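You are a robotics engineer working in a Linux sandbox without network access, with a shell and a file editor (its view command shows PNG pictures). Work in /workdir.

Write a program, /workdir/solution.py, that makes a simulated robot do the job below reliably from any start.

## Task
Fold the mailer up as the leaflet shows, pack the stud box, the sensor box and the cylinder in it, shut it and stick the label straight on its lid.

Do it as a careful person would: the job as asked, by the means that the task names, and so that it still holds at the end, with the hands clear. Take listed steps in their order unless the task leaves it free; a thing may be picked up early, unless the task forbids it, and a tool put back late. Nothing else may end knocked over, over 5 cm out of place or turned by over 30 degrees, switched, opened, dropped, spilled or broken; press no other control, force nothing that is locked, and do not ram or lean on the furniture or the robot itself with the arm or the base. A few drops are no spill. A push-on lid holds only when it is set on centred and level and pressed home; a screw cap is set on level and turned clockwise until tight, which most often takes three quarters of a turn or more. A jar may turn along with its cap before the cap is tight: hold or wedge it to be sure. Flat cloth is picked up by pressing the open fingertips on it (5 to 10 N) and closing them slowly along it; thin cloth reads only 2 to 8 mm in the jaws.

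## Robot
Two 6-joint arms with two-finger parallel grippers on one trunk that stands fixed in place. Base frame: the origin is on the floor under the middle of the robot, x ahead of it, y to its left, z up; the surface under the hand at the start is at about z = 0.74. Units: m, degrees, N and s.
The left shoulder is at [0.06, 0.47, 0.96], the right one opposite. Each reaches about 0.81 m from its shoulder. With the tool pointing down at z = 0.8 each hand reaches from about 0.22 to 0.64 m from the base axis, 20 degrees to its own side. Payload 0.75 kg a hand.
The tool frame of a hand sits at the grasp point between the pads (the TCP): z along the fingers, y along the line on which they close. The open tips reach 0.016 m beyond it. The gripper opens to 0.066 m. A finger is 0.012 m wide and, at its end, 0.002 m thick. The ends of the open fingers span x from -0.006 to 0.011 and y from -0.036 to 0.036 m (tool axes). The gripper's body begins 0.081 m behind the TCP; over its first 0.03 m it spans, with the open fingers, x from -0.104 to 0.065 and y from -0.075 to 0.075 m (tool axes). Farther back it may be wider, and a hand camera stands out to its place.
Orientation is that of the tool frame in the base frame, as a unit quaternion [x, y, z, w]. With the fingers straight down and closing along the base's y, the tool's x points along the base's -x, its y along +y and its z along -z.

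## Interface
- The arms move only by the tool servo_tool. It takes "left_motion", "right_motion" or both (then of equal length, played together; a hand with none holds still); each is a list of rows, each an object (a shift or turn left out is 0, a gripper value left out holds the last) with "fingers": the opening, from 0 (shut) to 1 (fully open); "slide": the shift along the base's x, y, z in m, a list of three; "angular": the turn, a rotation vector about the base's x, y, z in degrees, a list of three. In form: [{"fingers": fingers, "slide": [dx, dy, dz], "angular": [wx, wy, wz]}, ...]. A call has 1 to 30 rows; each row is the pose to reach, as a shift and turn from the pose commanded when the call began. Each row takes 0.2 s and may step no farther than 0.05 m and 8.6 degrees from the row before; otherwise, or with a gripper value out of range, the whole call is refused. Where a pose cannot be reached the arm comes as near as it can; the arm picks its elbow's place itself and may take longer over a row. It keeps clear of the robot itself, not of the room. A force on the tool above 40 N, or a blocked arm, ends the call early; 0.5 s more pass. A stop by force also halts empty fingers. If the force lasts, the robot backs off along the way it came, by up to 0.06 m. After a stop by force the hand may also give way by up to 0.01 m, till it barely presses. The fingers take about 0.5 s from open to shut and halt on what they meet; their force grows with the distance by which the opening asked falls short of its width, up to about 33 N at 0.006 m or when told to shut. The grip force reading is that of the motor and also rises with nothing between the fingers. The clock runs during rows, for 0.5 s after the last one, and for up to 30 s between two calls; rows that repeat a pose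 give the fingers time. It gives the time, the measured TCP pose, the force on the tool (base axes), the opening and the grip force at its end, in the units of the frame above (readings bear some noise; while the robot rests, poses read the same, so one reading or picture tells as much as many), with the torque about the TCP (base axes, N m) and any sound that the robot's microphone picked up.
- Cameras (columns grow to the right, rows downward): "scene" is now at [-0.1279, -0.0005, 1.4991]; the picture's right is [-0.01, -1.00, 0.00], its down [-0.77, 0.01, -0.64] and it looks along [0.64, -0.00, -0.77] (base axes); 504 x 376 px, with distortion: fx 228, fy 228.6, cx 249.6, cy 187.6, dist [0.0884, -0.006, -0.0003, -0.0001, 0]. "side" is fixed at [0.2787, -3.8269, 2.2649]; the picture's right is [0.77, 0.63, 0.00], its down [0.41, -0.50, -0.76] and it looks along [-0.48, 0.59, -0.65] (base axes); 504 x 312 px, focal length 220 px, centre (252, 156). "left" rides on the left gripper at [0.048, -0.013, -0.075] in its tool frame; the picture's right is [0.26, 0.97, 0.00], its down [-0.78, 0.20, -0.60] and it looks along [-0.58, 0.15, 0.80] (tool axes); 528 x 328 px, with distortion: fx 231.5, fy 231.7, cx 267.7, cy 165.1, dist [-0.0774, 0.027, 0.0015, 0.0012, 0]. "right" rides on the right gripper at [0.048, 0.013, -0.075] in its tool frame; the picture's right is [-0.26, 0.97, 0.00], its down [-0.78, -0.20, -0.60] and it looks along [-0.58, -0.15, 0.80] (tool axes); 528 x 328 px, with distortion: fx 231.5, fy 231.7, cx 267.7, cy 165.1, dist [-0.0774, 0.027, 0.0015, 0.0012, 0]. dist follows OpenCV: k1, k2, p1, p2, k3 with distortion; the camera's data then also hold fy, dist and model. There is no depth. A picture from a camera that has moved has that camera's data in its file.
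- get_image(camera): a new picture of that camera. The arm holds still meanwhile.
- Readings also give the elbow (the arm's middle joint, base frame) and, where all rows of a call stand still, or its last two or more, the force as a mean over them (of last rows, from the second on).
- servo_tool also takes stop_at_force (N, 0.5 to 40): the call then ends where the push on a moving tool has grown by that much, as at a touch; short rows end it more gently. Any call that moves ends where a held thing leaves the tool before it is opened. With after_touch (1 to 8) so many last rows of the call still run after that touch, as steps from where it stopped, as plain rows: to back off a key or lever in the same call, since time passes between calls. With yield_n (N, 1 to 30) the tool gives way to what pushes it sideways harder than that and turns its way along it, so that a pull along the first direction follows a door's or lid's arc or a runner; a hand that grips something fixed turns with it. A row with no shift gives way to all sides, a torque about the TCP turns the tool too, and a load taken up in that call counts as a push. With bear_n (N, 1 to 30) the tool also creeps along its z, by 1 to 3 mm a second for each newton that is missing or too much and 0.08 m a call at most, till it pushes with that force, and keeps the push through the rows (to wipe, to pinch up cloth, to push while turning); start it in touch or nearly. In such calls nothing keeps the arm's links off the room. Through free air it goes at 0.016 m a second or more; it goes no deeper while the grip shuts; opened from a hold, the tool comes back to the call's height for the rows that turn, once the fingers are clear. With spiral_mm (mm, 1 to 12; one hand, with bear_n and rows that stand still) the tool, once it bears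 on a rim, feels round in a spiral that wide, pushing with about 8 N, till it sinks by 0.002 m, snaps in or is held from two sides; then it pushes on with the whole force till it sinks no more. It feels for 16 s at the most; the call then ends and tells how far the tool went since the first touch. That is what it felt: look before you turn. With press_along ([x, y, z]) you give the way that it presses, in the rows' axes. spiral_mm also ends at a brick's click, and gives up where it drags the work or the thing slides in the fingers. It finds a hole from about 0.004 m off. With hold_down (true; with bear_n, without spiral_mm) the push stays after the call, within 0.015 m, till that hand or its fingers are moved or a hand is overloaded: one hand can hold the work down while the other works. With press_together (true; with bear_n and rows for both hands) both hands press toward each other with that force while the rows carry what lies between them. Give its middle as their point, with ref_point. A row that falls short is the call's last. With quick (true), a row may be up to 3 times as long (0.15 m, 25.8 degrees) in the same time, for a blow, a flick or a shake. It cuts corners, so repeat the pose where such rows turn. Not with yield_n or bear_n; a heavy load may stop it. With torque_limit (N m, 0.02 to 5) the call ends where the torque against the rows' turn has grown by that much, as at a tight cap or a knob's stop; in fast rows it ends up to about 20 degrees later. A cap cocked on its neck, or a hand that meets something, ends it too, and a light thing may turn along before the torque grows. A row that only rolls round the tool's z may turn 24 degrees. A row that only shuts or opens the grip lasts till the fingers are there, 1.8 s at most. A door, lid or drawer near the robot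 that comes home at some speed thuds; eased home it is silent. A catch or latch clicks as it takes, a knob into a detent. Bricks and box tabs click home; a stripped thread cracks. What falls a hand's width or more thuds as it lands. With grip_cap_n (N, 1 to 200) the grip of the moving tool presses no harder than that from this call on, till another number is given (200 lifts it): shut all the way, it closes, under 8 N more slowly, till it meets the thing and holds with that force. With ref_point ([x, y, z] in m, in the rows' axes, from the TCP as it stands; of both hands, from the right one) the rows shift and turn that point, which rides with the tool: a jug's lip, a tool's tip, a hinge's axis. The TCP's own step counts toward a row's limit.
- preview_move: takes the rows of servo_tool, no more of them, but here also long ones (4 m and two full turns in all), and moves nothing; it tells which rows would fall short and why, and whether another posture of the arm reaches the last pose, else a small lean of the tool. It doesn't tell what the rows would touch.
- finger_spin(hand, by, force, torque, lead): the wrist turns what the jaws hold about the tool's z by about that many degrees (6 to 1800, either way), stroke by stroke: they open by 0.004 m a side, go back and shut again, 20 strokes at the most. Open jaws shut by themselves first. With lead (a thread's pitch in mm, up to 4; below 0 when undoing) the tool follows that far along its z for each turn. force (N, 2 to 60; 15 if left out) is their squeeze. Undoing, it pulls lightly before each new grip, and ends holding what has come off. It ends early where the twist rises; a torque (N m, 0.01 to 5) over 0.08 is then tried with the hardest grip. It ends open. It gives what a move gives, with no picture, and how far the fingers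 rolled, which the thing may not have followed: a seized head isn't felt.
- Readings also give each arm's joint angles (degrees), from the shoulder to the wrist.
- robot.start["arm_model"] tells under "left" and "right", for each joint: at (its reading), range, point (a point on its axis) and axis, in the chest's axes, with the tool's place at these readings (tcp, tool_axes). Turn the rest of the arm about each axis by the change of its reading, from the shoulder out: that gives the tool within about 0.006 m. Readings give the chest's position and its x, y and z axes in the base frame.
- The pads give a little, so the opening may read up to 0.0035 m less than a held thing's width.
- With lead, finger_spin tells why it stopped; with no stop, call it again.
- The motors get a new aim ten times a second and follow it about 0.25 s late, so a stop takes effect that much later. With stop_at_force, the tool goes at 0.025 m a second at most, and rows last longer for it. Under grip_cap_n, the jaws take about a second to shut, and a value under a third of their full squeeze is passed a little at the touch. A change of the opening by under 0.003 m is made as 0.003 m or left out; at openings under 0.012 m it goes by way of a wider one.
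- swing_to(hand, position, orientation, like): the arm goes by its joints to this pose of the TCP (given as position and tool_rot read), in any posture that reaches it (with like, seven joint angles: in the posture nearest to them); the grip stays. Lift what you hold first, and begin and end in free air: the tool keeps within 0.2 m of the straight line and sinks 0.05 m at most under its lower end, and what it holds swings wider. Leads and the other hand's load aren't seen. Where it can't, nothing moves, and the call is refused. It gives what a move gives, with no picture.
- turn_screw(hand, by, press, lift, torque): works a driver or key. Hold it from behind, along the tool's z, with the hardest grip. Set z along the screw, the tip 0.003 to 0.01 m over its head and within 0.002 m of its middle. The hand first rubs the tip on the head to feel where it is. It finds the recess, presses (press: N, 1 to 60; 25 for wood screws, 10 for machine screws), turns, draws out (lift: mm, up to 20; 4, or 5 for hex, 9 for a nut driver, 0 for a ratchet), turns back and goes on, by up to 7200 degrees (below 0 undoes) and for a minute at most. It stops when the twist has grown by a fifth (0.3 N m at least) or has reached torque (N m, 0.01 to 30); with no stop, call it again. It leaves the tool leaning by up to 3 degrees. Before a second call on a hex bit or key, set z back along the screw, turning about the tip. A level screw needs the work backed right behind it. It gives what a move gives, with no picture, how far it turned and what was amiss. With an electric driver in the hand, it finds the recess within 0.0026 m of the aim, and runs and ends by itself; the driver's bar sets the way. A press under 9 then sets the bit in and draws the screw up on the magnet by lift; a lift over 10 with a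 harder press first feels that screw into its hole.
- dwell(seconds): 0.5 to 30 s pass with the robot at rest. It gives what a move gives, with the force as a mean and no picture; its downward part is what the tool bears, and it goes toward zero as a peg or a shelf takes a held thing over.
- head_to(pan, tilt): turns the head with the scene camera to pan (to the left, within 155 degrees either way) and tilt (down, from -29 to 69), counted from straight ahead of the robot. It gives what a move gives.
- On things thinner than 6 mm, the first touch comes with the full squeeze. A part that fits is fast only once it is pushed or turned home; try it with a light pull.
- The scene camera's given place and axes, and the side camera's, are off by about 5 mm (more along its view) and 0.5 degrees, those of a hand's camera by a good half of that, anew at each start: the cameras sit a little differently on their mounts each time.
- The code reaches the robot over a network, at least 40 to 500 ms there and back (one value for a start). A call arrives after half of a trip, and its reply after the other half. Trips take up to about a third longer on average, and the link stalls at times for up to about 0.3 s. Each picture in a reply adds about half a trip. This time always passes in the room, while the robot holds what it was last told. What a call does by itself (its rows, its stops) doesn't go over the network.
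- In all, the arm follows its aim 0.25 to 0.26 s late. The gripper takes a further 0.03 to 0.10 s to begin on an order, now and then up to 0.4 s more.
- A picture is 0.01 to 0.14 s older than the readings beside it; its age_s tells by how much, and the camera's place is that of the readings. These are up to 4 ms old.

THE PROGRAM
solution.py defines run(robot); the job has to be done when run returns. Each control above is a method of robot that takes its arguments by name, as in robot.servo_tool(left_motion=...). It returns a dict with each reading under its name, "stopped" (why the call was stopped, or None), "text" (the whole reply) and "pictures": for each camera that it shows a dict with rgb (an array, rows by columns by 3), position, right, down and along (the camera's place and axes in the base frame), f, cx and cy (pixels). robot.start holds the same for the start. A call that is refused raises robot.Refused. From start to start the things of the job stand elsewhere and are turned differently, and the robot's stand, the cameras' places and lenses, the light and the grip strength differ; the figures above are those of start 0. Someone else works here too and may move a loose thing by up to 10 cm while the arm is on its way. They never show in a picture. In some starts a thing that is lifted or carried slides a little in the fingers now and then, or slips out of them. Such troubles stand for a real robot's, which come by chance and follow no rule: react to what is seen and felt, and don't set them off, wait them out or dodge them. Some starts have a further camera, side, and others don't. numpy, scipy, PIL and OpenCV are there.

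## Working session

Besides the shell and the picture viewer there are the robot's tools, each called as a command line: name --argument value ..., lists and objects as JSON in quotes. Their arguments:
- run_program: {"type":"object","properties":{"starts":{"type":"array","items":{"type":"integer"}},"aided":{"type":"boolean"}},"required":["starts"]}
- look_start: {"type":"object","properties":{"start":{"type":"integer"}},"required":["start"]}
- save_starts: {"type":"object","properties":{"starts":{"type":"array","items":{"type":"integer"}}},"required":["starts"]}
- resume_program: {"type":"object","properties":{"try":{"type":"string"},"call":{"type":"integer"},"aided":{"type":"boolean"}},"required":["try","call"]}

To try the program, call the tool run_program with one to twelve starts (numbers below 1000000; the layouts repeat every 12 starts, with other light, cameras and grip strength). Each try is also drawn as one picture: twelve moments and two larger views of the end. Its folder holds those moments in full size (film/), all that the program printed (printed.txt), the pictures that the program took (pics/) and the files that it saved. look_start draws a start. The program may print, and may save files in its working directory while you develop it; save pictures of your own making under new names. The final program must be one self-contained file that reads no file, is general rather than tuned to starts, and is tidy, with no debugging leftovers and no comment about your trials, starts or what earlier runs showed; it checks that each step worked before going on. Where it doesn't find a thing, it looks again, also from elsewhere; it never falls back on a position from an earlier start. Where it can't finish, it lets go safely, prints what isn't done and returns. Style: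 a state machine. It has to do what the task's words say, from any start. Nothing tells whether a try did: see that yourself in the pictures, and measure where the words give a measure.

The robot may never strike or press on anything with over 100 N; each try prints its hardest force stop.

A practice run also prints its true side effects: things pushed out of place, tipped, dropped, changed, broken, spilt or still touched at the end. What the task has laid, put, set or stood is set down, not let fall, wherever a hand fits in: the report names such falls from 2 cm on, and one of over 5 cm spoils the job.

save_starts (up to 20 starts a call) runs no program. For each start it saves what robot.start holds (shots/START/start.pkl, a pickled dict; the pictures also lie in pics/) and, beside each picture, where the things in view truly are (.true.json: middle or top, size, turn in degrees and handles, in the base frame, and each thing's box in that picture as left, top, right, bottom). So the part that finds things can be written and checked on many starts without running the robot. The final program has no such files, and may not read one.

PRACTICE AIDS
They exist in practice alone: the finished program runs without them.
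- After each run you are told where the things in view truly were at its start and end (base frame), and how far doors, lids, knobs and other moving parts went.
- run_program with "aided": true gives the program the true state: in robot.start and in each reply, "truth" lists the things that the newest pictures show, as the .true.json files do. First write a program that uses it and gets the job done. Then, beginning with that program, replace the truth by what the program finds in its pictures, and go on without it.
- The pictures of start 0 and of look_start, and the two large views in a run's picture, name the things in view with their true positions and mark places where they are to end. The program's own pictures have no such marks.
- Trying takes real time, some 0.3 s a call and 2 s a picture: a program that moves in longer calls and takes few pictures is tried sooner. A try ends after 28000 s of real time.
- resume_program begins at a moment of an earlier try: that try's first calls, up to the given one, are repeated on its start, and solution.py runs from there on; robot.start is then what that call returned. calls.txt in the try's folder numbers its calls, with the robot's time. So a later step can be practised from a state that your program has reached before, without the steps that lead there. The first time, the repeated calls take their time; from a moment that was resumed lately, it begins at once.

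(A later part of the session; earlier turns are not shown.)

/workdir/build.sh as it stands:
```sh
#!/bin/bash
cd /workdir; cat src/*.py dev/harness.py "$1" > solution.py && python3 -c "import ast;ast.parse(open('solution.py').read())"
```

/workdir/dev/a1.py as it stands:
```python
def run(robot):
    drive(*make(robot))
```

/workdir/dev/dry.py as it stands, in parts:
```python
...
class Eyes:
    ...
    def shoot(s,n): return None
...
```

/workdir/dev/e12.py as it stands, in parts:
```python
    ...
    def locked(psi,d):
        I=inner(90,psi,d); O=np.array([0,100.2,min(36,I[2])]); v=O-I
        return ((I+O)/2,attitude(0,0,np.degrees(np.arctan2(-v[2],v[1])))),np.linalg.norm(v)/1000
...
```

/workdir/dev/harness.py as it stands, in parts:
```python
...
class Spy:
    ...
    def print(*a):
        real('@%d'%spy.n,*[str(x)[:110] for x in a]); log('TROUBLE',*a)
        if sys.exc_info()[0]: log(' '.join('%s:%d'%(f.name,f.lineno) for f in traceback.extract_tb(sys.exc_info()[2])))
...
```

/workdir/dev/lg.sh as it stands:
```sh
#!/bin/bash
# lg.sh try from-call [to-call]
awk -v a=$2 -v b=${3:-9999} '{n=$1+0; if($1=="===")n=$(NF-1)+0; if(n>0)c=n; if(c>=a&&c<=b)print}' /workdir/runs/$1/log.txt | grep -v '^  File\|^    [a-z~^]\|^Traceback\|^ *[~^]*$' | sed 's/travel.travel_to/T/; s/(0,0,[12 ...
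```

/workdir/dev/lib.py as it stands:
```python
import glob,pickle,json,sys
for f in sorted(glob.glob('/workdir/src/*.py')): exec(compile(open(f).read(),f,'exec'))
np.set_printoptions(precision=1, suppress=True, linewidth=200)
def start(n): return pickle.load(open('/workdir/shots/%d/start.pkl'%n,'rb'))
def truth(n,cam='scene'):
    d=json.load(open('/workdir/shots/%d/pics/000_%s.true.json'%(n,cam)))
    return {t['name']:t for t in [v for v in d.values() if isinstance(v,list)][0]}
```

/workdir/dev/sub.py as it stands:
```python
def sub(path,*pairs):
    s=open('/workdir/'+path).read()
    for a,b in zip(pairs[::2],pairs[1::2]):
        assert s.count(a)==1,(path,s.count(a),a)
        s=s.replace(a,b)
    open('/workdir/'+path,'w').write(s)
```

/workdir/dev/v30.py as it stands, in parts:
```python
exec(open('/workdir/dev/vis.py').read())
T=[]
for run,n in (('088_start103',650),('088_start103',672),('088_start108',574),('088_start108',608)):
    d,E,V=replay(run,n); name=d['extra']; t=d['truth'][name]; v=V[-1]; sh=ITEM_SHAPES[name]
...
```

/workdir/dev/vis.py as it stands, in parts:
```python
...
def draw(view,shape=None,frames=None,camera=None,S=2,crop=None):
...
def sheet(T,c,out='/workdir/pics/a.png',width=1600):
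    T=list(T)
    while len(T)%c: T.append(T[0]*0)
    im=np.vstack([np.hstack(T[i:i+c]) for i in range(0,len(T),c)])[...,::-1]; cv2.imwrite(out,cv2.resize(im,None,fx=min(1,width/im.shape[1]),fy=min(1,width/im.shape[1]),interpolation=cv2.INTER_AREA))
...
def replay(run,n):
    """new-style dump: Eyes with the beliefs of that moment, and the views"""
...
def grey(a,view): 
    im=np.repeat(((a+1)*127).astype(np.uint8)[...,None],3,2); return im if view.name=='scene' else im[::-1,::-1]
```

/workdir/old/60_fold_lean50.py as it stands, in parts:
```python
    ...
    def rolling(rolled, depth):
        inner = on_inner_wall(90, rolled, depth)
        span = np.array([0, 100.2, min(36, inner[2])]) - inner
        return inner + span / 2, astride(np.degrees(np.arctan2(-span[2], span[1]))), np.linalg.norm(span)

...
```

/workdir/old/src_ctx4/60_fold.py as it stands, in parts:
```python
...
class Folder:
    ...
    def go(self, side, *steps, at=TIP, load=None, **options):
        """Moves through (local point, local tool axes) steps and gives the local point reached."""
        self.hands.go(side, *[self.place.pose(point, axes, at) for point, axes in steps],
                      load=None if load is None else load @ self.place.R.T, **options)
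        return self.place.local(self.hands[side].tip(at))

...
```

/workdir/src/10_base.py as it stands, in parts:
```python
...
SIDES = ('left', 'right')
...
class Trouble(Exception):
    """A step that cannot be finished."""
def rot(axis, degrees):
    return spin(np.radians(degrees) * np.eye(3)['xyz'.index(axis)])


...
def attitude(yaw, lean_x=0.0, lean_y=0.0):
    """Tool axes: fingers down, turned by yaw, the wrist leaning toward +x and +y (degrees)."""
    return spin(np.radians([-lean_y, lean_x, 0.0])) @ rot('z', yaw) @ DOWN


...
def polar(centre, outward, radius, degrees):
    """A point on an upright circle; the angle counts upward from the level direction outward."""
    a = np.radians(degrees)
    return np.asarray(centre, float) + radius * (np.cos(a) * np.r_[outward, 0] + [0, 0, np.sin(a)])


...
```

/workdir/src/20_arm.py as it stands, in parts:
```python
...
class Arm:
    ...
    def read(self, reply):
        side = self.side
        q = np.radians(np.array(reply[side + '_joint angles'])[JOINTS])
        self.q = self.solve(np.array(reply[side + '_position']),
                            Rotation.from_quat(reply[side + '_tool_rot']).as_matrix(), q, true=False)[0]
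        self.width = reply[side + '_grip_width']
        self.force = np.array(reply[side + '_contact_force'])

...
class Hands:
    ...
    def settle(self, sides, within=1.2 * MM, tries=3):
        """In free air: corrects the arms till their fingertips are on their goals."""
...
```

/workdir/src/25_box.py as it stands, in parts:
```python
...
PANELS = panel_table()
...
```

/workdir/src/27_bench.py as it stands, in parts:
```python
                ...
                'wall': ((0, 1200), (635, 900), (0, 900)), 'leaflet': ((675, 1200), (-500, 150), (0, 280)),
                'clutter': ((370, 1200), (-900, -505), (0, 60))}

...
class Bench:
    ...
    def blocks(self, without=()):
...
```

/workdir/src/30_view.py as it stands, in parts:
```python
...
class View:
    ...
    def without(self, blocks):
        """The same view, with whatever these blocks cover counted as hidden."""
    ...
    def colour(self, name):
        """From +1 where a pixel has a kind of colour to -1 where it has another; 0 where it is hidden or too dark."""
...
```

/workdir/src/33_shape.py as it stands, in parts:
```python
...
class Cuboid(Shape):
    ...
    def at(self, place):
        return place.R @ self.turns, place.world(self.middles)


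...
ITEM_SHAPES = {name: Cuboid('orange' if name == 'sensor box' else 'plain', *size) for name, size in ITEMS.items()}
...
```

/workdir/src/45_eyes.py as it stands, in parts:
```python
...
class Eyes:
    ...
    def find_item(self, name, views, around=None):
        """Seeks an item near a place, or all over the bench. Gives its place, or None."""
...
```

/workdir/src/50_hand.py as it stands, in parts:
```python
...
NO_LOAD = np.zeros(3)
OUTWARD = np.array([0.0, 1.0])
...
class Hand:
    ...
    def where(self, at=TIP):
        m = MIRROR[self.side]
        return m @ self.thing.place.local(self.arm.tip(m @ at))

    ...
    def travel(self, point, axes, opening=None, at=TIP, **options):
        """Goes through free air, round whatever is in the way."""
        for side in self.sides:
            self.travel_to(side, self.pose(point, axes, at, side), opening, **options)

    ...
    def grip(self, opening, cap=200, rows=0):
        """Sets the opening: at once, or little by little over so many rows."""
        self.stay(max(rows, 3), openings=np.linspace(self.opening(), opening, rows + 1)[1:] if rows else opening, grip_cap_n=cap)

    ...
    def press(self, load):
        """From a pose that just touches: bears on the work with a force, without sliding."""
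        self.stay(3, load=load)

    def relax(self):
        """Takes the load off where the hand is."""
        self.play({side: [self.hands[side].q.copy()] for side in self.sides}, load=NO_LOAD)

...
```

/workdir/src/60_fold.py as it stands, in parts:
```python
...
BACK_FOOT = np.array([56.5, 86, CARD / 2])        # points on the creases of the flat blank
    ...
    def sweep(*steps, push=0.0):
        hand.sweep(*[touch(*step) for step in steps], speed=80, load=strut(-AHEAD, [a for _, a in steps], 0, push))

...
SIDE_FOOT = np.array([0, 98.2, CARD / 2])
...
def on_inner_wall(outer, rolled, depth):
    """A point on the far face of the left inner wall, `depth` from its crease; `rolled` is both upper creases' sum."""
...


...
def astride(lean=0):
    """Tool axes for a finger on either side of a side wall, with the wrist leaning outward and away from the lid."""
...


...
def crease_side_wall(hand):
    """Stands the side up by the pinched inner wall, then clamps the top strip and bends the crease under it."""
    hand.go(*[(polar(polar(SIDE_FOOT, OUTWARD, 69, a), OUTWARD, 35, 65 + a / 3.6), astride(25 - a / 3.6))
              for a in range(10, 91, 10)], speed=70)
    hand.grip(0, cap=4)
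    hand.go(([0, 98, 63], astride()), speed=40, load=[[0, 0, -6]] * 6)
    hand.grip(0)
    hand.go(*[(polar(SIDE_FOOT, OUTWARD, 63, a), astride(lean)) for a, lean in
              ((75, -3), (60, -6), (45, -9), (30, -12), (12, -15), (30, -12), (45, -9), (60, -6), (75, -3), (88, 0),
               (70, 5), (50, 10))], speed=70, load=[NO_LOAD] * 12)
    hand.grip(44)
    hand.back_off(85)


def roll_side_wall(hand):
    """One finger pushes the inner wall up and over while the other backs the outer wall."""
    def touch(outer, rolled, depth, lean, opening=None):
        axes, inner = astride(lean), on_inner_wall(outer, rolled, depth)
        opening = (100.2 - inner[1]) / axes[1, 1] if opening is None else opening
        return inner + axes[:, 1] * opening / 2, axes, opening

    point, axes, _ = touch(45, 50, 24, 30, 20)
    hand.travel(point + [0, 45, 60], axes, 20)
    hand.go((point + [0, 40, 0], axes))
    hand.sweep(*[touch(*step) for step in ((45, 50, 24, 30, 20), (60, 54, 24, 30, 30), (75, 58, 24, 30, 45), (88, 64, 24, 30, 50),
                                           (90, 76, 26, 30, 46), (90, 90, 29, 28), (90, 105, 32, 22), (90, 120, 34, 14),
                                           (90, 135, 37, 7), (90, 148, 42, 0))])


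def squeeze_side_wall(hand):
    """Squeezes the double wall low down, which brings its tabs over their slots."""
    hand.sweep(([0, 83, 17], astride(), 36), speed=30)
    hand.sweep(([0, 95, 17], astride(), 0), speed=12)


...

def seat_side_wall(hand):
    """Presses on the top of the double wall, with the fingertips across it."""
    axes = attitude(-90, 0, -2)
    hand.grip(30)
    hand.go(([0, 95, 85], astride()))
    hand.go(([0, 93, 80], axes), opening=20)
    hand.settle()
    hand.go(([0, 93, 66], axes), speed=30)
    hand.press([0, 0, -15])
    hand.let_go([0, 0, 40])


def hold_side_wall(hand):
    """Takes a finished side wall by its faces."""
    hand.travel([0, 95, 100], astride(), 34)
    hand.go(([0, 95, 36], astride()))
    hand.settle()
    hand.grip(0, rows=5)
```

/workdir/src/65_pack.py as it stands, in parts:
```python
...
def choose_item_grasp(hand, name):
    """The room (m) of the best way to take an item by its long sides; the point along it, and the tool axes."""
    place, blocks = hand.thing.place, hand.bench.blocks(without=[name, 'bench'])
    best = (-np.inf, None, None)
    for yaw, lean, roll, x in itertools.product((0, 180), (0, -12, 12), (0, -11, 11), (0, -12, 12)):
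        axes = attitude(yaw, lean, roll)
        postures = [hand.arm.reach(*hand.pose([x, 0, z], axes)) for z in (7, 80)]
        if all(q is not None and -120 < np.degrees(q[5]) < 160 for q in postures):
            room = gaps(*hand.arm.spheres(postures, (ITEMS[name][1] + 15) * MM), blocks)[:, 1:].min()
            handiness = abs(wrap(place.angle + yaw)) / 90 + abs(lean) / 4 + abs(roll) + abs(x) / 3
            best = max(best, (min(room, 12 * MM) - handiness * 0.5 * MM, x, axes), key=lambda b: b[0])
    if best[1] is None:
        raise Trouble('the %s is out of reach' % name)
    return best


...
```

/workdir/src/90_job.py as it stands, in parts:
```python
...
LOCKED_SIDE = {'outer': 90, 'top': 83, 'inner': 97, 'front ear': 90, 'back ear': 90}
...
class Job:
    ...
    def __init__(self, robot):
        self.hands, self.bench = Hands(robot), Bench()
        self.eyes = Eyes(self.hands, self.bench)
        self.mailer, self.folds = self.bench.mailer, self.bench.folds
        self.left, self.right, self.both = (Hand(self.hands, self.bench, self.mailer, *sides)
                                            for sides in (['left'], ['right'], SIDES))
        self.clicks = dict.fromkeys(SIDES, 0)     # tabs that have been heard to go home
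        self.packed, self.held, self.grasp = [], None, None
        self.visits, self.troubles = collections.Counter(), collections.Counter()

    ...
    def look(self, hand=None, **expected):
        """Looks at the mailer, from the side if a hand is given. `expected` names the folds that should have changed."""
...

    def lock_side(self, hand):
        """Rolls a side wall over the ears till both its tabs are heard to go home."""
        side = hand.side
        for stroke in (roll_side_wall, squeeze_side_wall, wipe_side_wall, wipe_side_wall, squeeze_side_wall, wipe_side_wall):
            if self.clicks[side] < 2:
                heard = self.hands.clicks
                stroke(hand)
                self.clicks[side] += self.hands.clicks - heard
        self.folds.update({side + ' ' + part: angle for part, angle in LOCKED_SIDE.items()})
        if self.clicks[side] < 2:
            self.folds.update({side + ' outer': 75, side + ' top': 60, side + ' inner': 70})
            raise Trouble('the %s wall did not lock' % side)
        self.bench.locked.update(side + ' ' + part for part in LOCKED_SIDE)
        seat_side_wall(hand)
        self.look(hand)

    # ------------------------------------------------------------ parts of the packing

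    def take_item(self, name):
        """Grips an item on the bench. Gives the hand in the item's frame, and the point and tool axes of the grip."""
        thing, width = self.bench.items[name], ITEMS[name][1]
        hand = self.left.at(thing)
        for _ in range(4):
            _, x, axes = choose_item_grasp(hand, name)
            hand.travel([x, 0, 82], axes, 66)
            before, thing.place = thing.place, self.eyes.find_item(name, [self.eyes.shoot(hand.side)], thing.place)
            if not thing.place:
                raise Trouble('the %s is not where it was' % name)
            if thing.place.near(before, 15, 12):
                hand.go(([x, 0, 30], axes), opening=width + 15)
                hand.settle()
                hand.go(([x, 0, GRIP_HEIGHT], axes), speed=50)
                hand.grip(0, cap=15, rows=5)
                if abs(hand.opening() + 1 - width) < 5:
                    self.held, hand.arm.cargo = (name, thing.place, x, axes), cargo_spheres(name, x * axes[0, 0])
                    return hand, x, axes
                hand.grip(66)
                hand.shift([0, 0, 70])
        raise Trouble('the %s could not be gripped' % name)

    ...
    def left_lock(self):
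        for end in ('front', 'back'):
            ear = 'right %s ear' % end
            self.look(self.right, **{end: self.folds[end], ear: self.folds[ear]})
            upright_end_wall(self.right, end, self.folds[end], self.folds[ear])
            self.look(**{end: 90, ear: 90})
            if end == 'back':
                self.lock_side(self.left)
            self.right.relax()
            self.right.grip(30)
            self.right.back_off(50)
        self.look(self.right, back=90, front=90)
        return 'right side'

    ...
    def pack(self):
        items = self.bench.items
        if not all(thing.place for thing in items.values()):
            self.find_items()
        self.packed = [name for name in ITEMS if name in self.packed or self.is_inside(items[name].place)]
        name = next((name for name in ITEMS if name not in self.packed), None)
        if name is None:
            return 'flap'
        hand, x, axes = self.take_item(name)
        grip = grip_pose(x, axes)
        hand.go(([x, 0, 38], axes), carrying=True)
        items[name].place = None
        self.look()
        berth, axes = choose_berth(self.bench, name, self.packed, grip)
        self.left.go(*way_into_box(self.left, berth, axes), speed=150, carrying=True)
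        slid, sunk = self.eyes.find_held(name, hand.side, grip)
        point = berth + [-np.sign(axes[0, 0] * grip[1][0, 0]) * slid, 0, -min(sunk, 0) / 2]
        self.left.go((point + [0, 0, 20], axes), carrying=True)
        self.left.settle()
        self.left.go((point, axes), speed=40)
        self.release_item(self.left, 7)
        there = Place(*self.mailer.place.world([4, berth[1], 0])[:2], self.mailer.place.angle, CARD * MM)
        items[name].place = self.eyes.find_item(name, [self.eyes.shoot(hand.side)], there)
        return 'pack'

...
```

```bash
cd /workdir && for r in runs/088_* runs/084_*; do echo -n "${r#runs/}: "; awk '/=== front wall/{on=1} /=== right side/{on=0} /did not lock/{on=0} on{ s=""; if(match($0,/ fr=[0-9]+/))s=s substr($0,RSTART,RLENGTH); if(match($0,/ ba=[0-9]+/))s=s substr($0,RSTART,RLENGTH); if($0~/=== left lock/)printf " |LOCK|"; if($0~/roll_side_wall.sweep/){match($0,/Lt=[0-9]+/); printf " [roll %s]",substr($0,RSTART,RLENGTH)}; if(s!="")printf "%s",s}' $r/log.txt; echo; done | sed 's/.* fr=1[34][0-9]//' ; W=170 dev/lg.sh 088_start101 243 293 | grep -v "stops so far" | cut -c1-170
```

```text
 fr=90 fr=82 ba=73 fr=77 |LOCK| fr=92 fr=90 ba=91 [roll Lt=73]
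 fr=89 fr=82 ba=68 fr=78 ba=66 ba=68 fr=76 |LOCK| fr=92 fr=90 ba=92 [roll Lt=66]
 fr=89 fr=83 ba=65 fr=78 ba=67 |LOCK| fr=91 ba=92 [roll Lt=68]
 fr=89 fr=83 ba=70 fr=79 ba=65 ba=67 fr=77 |LOCK| fr=92 ba=91 [roll Lt=69]
 fr=89 fr=84 ba=70 fr=78 ba=67 |LOCK| fr=91 ba=69 ba=92 [roll Lt=66] fr=88
 fr=90 fr=83 ba=69 fr=79 ba=67 |LOCK| fr=92 ba=92 [roll Lt=68]
 fr=90 fr=83 ba=68 fr=80 fr=78 |LOCK| fr=91 ba=91 [roll Lt=95]
 fr=89 fr=85 ba=68 fr=79 ba=65 ba=68 |LOCK| fr=91 ba=91 [roll Lt=99]
 fr=89 fr=83 ba=68 fr=79 |LOCK| fr=92 ba=91 [roll Lt=98] fr=88
 fr=89 fr=82 ba=71 fr=78 ba=66 ba=69 fr=75 |LOCK| fr=91 fr=89 ba=91 [roll Lt=97]
084_start6: 
 fr=89 fr=84 ba=67 fr=78 |LOCK| fr=91 ba=91 [roll Lt=97] fr=88
243 left_side.let_go m(-1,0,1,a-1,t0)  | r(-7,-32,85)e(2,2,1)f(-0,1,-3)w54
=== left lock call 243 t=453
244 T m(-1,0,1,a-1,t0)  | r(9,-225,149)e(1,-0,-1)f(3,3,-2)w66
247 SEE (0.4121, 0.0684, -2.1) fr:75 Rfe:83 ; m(-1,-1,1,a-1,t0)  | 
248 T m(-1,-1,1,a-1,t0)  | r(-46,-99,89)e(1,0,0)f(-2,-5,1)w36
249 left_lock.upright_end_wall m(-1,-1,1,a-1,t0)  | r(-34,-99,39)e(-1,-0,-2)f(-3,-5,1)w36
250 upright_end_wall.sweep m(-1,1,3,a-1,t1) Rfe=90 | r(-32,-96,42)e(1,-1,1)f(-2,-5,0)w2
251 upright_end_wall.grip m(-1,1,3,a-1,t1)  | r(-33,-95,42)e(1,-0,1)f(-2,-5,-0)w2
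252 left_lock.upright_end_wall m(-4,2,1,a0,t0) fr=92 | r(-25,-96,31)e(-2,-1,-1)f(-6,-7,11)w2
255 SEE (0.4089, 0.0697, -1.6) fr:93 !Rfe:110/90 ; m(-1,1,1,a-0,t0)  | 
256 left_lock.relax m(-1,1,2,a-0,t0)  | r(-23,-97,31)e(-1,-0,-0)f(5,6,-2)w2
257 left_lock.grip m(-1,1,1,a-0,t0) fr=90 Rfe=86 | r(-24,-97,29)e(-1,-1,-2)f(4,6,-2)w30
258 left_lock.back_off m(-1,1,1,a-0,t0)  | r(-24,-98,78)e(-2,-1,-3)f(1,0,-3)w30
259 T m(-1,1,1,a-0,t0)  | r(6,-227,148)e(-0,-2,-2)f(5,4,-1)w66
262 SEE (0.4084, 0.0701, -1.6) ba:67 !Rfe:109/86 Rbe:82 ; m(-0,1,1,a-0,t0)  | 
263 T m(-0,1,1,a-0,t0)  | r(37,-101,95)e(1,-1,2)f(-6,-8,0)w36
267 left_lock.upright_end_wall m(-0,1,1,a-0,t0)  | r(39,-100,44)e(1,-0,1)f(0,1,2)w36
268 upright_end_wall.sweep m(2,4,2,a-1,t0) Rbe=90 | r(39,-95,45)e(1,0,1)f(-5,-8,1)w2
269 upright_end_wall.grip m(2,4,2,a-1,t0)  | r(39,-95,45)e(1,0,1)f(-6,-6,1)w2
270 left_lock.upright_end_wall m(2,5,3,a-2,t1) ba=92 | r(23,-95,34)e(0,-0,1)f(5,6,3)w2
273 SEE (0.4111, 0.0719, -3.1) ba:91 !Rfe:108/85 Rbe:87 ; m(-1,3,3,a-1,t1)  | 
274 T m(-1,2,3,a-1,t1)  | l(1,197,128)e(-0,-0,-4)f(1,-1,1)w20
275 lock_side.roll_side_wall m(-1,2,3,a-1,t1) Lo=42 | l(2,192,73)e(1,-1,1)f(0,-0,2)w20
276 roll_side_wall.sweep m(-2,1,1,a0,t0) Lbe=90 Li=79 Lo=90 Lt=66 | l(5,85,35)e(5,1,5)f(-2,6,6)w33
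277 squeeze_side_wall.sweep m(-2,1,1,a0,t0) Li=82 | l(4,83,21)e(4,0,4)f(-3,4,5)w37
278 squeeze_side_wall.sweep m(-4,-3,1,a1,t0) Li=111 Lt=69 | l(1,94,18)e(1,-1,1)f(4,-4,0)w8
279 wipe_side_wall.grip m(-4,-1,2,a1,t0) Li=101 Lt=65 | l(0,94,18)e(0,-1,1)f(3,-4,-2)w31
280 lock_side.wipe_side_wall m(-2,3,3,a-1,t1) Li=98 Lt=61 | l(-0,94,28)e(-0,-1,0)f(3,-3,-3)w31
283 wipe_side_wall.grip m(-1,1,1,a-2,t0) Li=115 Lt=65 | l(0,98,27)e(-1,3,-1)f(-2,3,7)w8
284 wipe_side_wall.grip m(-1,1,1,a-2,t0)  | l(0,98,27)e(-1,3,-1)f(-3,3,7)w8
285 lock_side.wipe_side_wall m(-1,1,1,a-2,t0)  | l(2,97,12)e(2,2,4)f(0,2,16)w9
286 wipe_side_wall.relax m(-1,1,1,a-2,t0)  | l(2,97,12)e(-0,0,-0)f(3,-4,-0)w8
287 wipe_side_wall.grip m(-1,2,2,a-2,t0) Li=107 Lt=62 | l(2,98,12)e(-0,0,-0)f(2,-2,-2)w30
288 lock_side.wipe_side_wall m(-1,3,3,a-2,t1) Li=104 Lt=56 Rbe=87 | l(-2,94,26)e(-2,-1,-2)f(0,-1,-3)w30
290 wipe_side_wall.grip m(4,2,3,a-4,t1) Li=117 Lt=63 | l(2,99,28)e(1,3,1)f(0,1,-0)w8
291 wipe_side_wall.grip m(4,2,3,a-4,t1)  | l(2,99,29)e(2,3,1)f(1,-0,0)w9
292 lock_side.wipe_side_wall m(4,1,1,a-4,t0) Li=115 Lt=65 | l(1,98,8)e(1,3,-0)f(3,-1,9)w10
293 wipe_side_wall.relax m(3,1,1,a-4,t0)  | l(0,99,7)e(-0,1,-1)f(2,-4,3)w9
```

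```bash
cd /workdir && cat > dev/v31.py <<'E'
exec(open('/workdir/dev/vis.py').read())
T=[]
for run,n in (('088_start108',614),):
    d,E,V=replay(run,n); name=d['extra']; sh=ITEM_SHAPES[name]
    p=E.find_item(name,V); print(p)
    others = E.bench.blocks(without=[name, 'bench', 'deck', *PANELS])
    for v in V[:1]:
        v2=v.without(others.values())
        T+=[draw(v2,sh,sh.at(p),S=1),grey(v2.colour(sh.colour),v)]
import glob
for run in ('088_start102','088_start109'):
    for f in sorted(glob.glob('runs/%s/see_00[3-6]*.pkl'%run)):
        d,E,V=replay(run,int(f[-8:-4]))
        if d['tag']=='item' and len(V)==1 and not E.find_item(d['extra'],V,E.bench.items[d['extra']].place):
            name=d['extra']; sh=ITEM_SHAPES[name]; p=E.bench.items[name].place; print(run,d['n'],name,p,d['truth'][name]['centre'],d['truth'][name]['yaw'])
            T+=[draw(V[0],sh,sh.at(p),S=1),grey(V[0].colour(sh.colour),V[0])]
sheet(T,2,width=1100)
E
python3 dev/v31.py; W=170 dev/lg.sh 088_start102 29 60 | grep item; W=170 dev/lg.sh 088_start109 29 75 | grep item
```

```text
None
  item 35 sensor box 3 (0.5124, 0.4601, -5.0) true(-0,0,8,a-0.0,t0)
  item 35 stud box 3 (0.2817, 0.4409, -69.6) true(0,-1,9,a1.6,t0)
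  item 35 cylinder 3 (0.3734, 0.3363, -28.1) true(0,3,8,a0.1,t0)
  item 37 cylinder 1 (0.3753, 0.3397, -26.9) true(0,-1,8,a-1.1,t0)
38 make_room.take_item m  | l(-118,198,28)e(0,-1,-2)f(0,0,2)w47
42 make_room.take_item m  | l(-118,198,5)e(-0,0,-2)f(1,-0,3)w47
43 take_item.grip m  | l(-120,197,3)e(-2,-1,-3)f(1,0,1)w0
44 take_item.grip m  | l(-120,197,3)e(-2,-1,-3)f(-0,-0,1)w66
45 make_room.take_item m  | l(-118,197,75)e(-0,-2,-1)f(0,0,-4)w66
  item 47 cylinder 1 None
step:2131 make_room:1865 take_item:1801
  item 35 sensor box 3 (0.4316, 0.2544, 3.7) true(-1,0,8,a0.3,t0)
  item 35 stud box 3 (0.4421, 0.3401, -29.0) true(-2,0,9,a-0.0,t0)
  item 35 cylinder 3 (0.2079, 0.3727, -56.3) true(0,2,8,a0.3,t0)
  item 37 sensor box 1 (0.4308, 0.2571, 4.3) true(-0,-3,8,a-0.3,t0)
38 make_room.take_item m  | l(159,188,28)e(0,0,-2)f(1,-1,1)w55
42 make_room.take_item m  | l(159,188,7)e(-0,-0,0)f(1,-1,1)w55
43 take_item.grip m  | l(159,188,6)e(0,0,-1)f(1,-1,11)w39
50 release_item.grip m  | l(319,216,6)e(-0,2,-1)f(-1,0,2)w55
51 release_item.back_off m  | l(319,216,92)e(1,1,0)f(-1,-0,-3)w55
  item 52 sensor box 1 (0.5808, 0.3205, 4.3) true(-0,-3,8,a-0.3,t0)
  item 54 stud box 1 (0.4407, 0.3440, -28.6) true(1,-2,9,a-0.4,t0)
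55 make_room.take_item m  | l(189,271,31)e(0,1,1)f(1,-1,1)w66
57 make_room.take_item m  | l(188,272,6)e(-1,1,-0)f(-3,2,2)w66
58 take_item.grip m  | l(190,271,6)e(2,1,-0)f(-1,-1,1)w0
59 take_item.grip m  | l(191,272,6)e(2,2,-0)f(-3,2,1)w66
60 make_room.take_item m  | l(190,272,77)e(1,2,1)f(-0,1,-3)w66
  item 62 stud box 1 None
step:2131 make_room:1865 take_item:1801Traceback (most recent call last):
  File "/workdir/dev/v31.py", line 9, in <module>
    T+=[draw(v2,sh,sh.at(p),S=1),grey(v2.colour(sh.colour),v)]
                   ~~~~~^^^
  File "/workdir/src/33_shape.py", line 162, in at
    return place.R @ self.turns, place.world(self.middles)
           ^^^^^^^
AttributeError: 'NoneType' object has no attribute 'R'
```

View /workdir/pics/a.png

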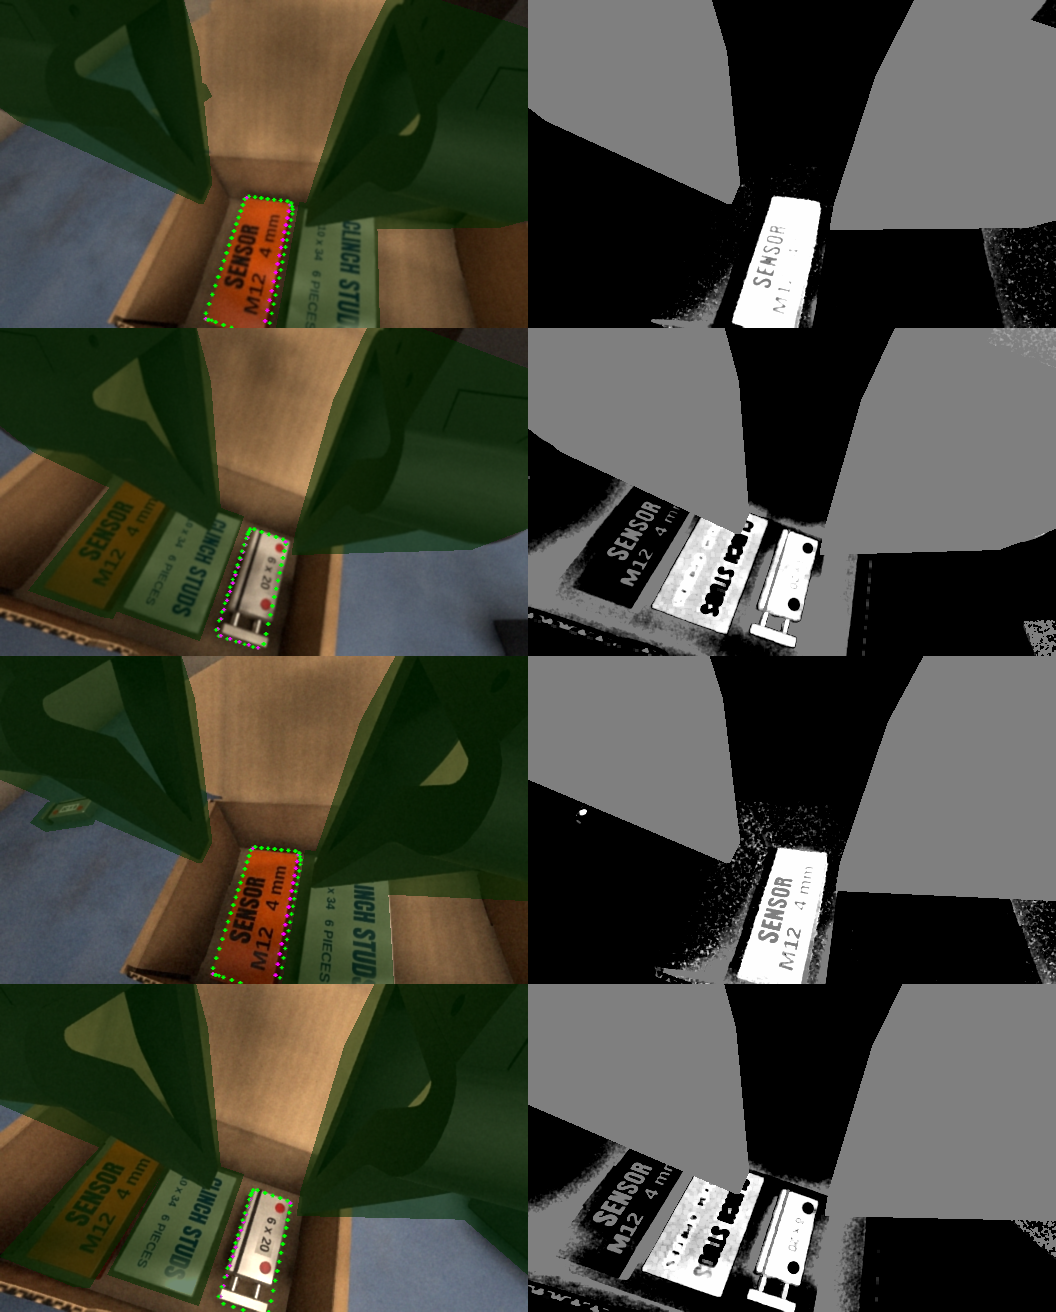

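```bash
cd /workdir && cp -r src old/src_ctx12
cat > /tmp/e.py <<'E'
exec(open('/workdir/dev/sub.py').read())
s=open('/workdir/src/60_fold.py').read()
a=s.index('def roll_side_wall'); b=s.index('def squeeze_side_wall')
s=s[:a]+'''def rolling(outer, rolled, depth, lean, opening=None):
    """One fingertip on the inner wall's far face; unless an opening is given, the other one backs the outer wall."""
    axes, inner, face = astride(lean), on_inner_wall(outer, rolled, depth), polar(NO_LOAD, OUTWARD, 1, outer - 90)
    opening = (2 - (inner - SIDE_FOOT) @ face) / (axes[:, 1] @ face) if opening is None else opening
    return inner + axes[:, 1] * opening / 2, axes, opening


def raise_side_wall(hand, outer, rolled):
    """Pushes a creased side up against the ears, and its top strip over them."""
    steps = ((45, 50, 16, 30, 20), (60, 54, 15, 30, 24), (75, 58, 14, 30, 30), (88, 64, 13, 30, 34), (90, 80, 13, 30, 32))
    if rolled > 75:
        steps = ((outer, rolled, 24, 60, 50), (outer, rolled, 24, 60), (outer / 2 + 45, rolled, 20, 46))
    point, axes, opening = rolling(*steps[0])
    hand.travel(point + [0, 45, 60], axes, opening)
    hand.go((point + [0, 40, 0], axes))
    hand.sweep(*[rolling(*step) for step in steps], rolling(90, max(rolled, 95), 13, 30))


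def ease_back_wall(hand):
    """Lets the held back wall lean out a little, so that the top strip can pass down inside it."""
    hand.relax()
    turn = rot('y', 5.5)
    hand.go((BACK_FOOT + turn @ (hand.where() - BACK_FOOT), turn @ hand.axes()), speed=10)


def roll_side_wall(hand):
    """Pushes the inner wall over and down, close to its crease so that the top strip turns as well."""
    hand.sweep(*[rolling(90, *step) for step in ((120, 14, 28), (135, 16, 22), (145, 26, 12), (150, 42, 0))], speed=30)


'''+s[b:]
open('/workdir/src/60_fold.py','w').write(s)
sub('src/60_fold.py','''    hand.go(([0, 98, 63], astride()), speed=40, load=[[0, 0, -6]] * 6)
    hand.grip(0)
''','''    hand.go(([0, 98, 65], astride()), speed=40, load=[[0, 0, -6]] * 6)
    hand.relax()
    hand.grip(12)
    hand.go(([0, 98, 63.5], astride()), speed=20)
    hand.settle()
    hand.grip(0)
''',''' (70, 5), (50, 10))], speed=70, load=[NO_LOAD] * 12)''',''' (70, 5), (50, 10))], speed=70)''',
'''def seat_side_wall(hand):
    """Presses on the top of the double wall, with the fingertips across it."""
    axes = attitude(-90, 0, -2)
    hand.grip(30)
    hand.go(([0, 95, 85], astride()))
    hand.go(([0, 93, 80], axes), opening=20)
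    hand.settle()
    hand.go(([0, 93, 66], axes), speed=30)
    hand.press([0, 0, -15])
''','''def leave_side_wall(hand):
    hand.grip(30)
    hand.go(([0, 95, 85], astride()))


def seat_side_wall(hand, force=15):
    """From above the double wall: presses on its top, with the fingertips across it."""
    axes = attitude(-90, 0, -2)
    hand.go(([0, 93, 82], axes), opening=20)
    hand.settle()
    hand.go(([0, 93, 66], axes), speed=30)
    hand.press([0, 0, -force])
''','''"""Takes a finished side wall by its faces."""''','''"""Takes a double wall by its faces."""''')
s=open('/workdir/src/90_job.py').read()
a=s.index('    def lock_side'); b=s.index('    # ------------------------------------------------------------ parts of the packing')
s=s[:a]+'''    def lock_side(self, hand, easer=None):
        """Rolls a side wall over the ears and works it down till both its tabs are heard to go home."""
        outer, top, inner = (hand.side + ' ' + part for part in ('outer', 'top', 'inner'))
        heard = self.clicks_before.setdefault(hand.side, self.hands.clicks)
        caught = self.folds[outer] > 80       # rolled over already, with the tabs resting on the floor
        if not caught:
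            raise_side_wall(hand, self.folds[outer], self.folds[top] + self.folds[inner])
        if easer:
            ease_back_wall(easer)
        if caught:
            hand.travel([0, 95, 100], astride(), 30)
            seat_side_wall(hand, 24)
            hold_side_wall(hand)
        else:
            roll_side_wall(hand)
            squeeze_side_wall(hand)
        for stroke in (wipe_side_wall, squeeze_side_wall, wipe_side_wall) if caught else (wipe_side_wall, wipe_side_wall):
            if self.hands.clicks < heard + 2:
                stroke(hand)
        leave_side_wall(hand)
        if self.hands.clicks < heard + 2:
            self.folds.update({outer: 90, top: 65, inner: 114})
            self.look(hand, **{outer: 52, top: 35, inner: 65})
            raise Trouble('the %s wall did not lock' % hand.side)
        for part, angle in LOCKED_SIDE.items():
            self.folds[hand.side + ' ' + part] = angle
            self.bench.locked.add(hand.side + ' ' + part)
        seat_side_wall(hand)
        self.look(hand)

'''+s[b:]
open('/workdir/src/90_job.py','w').write(s)
sub('src/90_job.py',"        self.clicks = dict.fromkeys(SIDES, 0)     # tabs that have been heard to go home\n","        self.clicks_before = {}               # for each side, the clicks that were heard before it was rolled\n",
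"""            self.look(**{end: 90, ear: 90})
            if end == 'back':
                self.lock_side(self.left)""","""            self.folds.update({end: 91, ear: 90})
            if end == 'back':
                self.look()
                self.lock_side(self.left, easer=self.right)""",
"[self.eyes.shoot(hand.side)], there)\n","[self.eyes.shoot(hand.side)], there) or there\n",
"""            _, x, axes = choose_item_grasp(hand, name)
            hand.travel""","""            room, x, axes = choose_item_grasp(hand, name)
            if axes is None:
                thing.place = None
                raise Trouble('the %s is out of reach' % name)
            hand.travel""")
sub('src/90_job.py','room, x, axes = choose_item','_, x, axes = choose_item')
sub('src/65_pack.py','''    if best[1] is None:
        raise Trouble('the %s is out of reach' % name)
''','','''the point along it, and the tool axes."""
    place, blocks''','''the point along it, and the tool axes, if any."""
    place, blocks''')
sub('src/27_bench.py',"'clutter':","'leaflet foot': ((620, 1200), (-500, 150), (0, 12)), 'clutter':")
E
python3 /tmp/e.py; cat dev/dry.py | head -70
```

```text
"""dry run of the states: reach, deck and hand-hand gaps, with no robot"""
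exec(open('/workdir/dev/lib.py').read())
import traceback,collections
class R:
    def __init__(s,n): s.start=start(n)
class Eyes:
    def __init__(s,h,b): s.h,s.b=h,b
    def shoot(s,n): return None
    def calibrate(s,v): pass
    def see_mailer(s,c): pass
    def posed(s,p): pass
    def find_blank(s,v): t=CTX['truth']['mailer']; return Place(*t['centre'][:2],t['yaw']+90)
    def find_label(s,v,around=None,*a): return around or Place(*LABELS[CTX['n']%12],.075)
    def find_held(s,*a): return 0,0
    def find_item(s,n,v,around=None):
        if around: return around
        t=next(truth(k,c)[n] for k in range(CTX['n']%12,32,12) for c in('scene','left','right') if n in truth(k,c)); return Place(*t['centre'][:2],wrap(t['yaw'],180))
MAILER.refine=lambda f,p,*a:p
R.Refused=KeyboardInterrupt
WARN=collections.defaultdict(list); CTX={}
def who(): return '.'.join([f.name for f in traceback.extract_stack()[:-2] if f.name not in('play','stay','<lambda>','go','move','shift','trace','sweep','travel','travel_to')][-2:])
def width():
    for f in traceback.walk_stack(None):
        if f[0].f_code.co_name=='take_item': return ITEMS[f[0].f_locals['name']][1]*MM
        if f[0].f_code.co_name=='take_label': return 0.0005
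    return .005
def fplay(self,plans,fingers=None,loads=None,**o):
    b=CTX['job'].bench; B=b.blocks(['bench','label',*PANELS,*ITEMS]); n=max(map(len,plans.values())); S={}
    for h in SIDES:
        a=self[h]; plan=np.array(plans.get(h,[a.q])); plan=plan[(np.arange(n)*len(plan))//n]
        if fingers and h in fingers: a.width=max(np.atleast_1d(fingers[h])[-1],width())
        S[h]=a.spheres(plan,a.width)
        if h in plans:
            g=gaps(*S[h],B).min((0,1))
            for k,x in zip(B,g):
                if x<.006: WARN[(who(),h,k)].append(x*1000)
            m=np.degrees(np.minimum(plan-a.limits[:,0],a.limits[:,1]-plan).min(0)); 
            if m.min()<8: WARN[(who(),h,'joint%d'%m.argmin())].append(m.min())
            if np.degrees(plan[:,2].min())<30: WARN[(who(),h,'elbow')].append(np.degrees(plan[:,2].min()))
            if np.degrees(np.abs(plan[:,4]).min())<10: WARN[(who(),h,'wrist0')].append(np.degrees(np.abs(plan[:,4]).min()))
            a.q=a.goal=plan[-1].copy()
    g=(np.linalg.norm(S['left'][0][:,:,None]-S['right'][0][:,None],axis=-1)-S['left'][1][:,None]-S['right'][1]).min()
    if g<.012: WARN[(who(),'both','gap')].append(g*1000)
    self.clicks+=1; CTX['t']+=.2*n+1
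def fallows(self,side,qs):
    P=Place(0,0,0); return gaps(*self[side].spheres(np.array(qs)-self[side].cal[:6],.026),dict(a=block(P,((-300,142),(-900,900),(0,160))),b=block(P,((0,168),(-550,-390),(0,160))))).min()>0
Hands.allows=fallows; Hands.play=fplay; Hands.dwell=lambda s,t:None
def make(n,rng,at):
    job=Job(R(n)); CTX.update(job=job,t=0,n=n,truth=truth(n))
    for h in SIDES:
        a=job.hands[h]; a.cal[:6]=np.radians(rng.uniform(-1,1,6)*[1,1,1,4,4,4]); a.q=a.goal=a.reach(*rest_pose(h))
    job.bench.feeder=job.bench.label.place=Place(*LABELS[n%12],.075)
    job.mailer.place=at(job).shifted(*rng.uniform(-1,1,3)*[.008,.016,4]); return job
def lab(n):
    for k in range(n,32,12):
        for c in('scene','right'):
            t=truth(k,c).get('label')
            if t: return (*t['centre'][:2],wrap(t['yaw']+90))
LABELS=[lab(n) for n in range(12)]
def dry(states,at,folds={},N=24,pre=None):
    WARN.clear(); fails=collections.Counter()
    for i in range(N):
        job=make(i%12,np.random.default_rng(i),at); job.folds.update(folds)
        if pre: pre(job,i)
        try:
            for s in states: getattr(job,s)()
        except Trouble as e:
            fails[(' '.join('%s:%d'%(f.name,f.lineno) for f in traceback.extract_tb(e.__traceback__)[1:4]),str(e)[:28])]+=1
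    print(states,'t=%.0f'%CTX['t'])
    for k,v in fails.items(): print('  FAIL',v,k)
```

```bash
cd /workdir && python3 dev/dry.py all 0 4 7 2>&1 | tail -40; ./build.sh dev/a1.py
```

```text
0 25 t=836
4 24 t=827
7 24 t=816
   step.take_label right right base n=3 min -10
```

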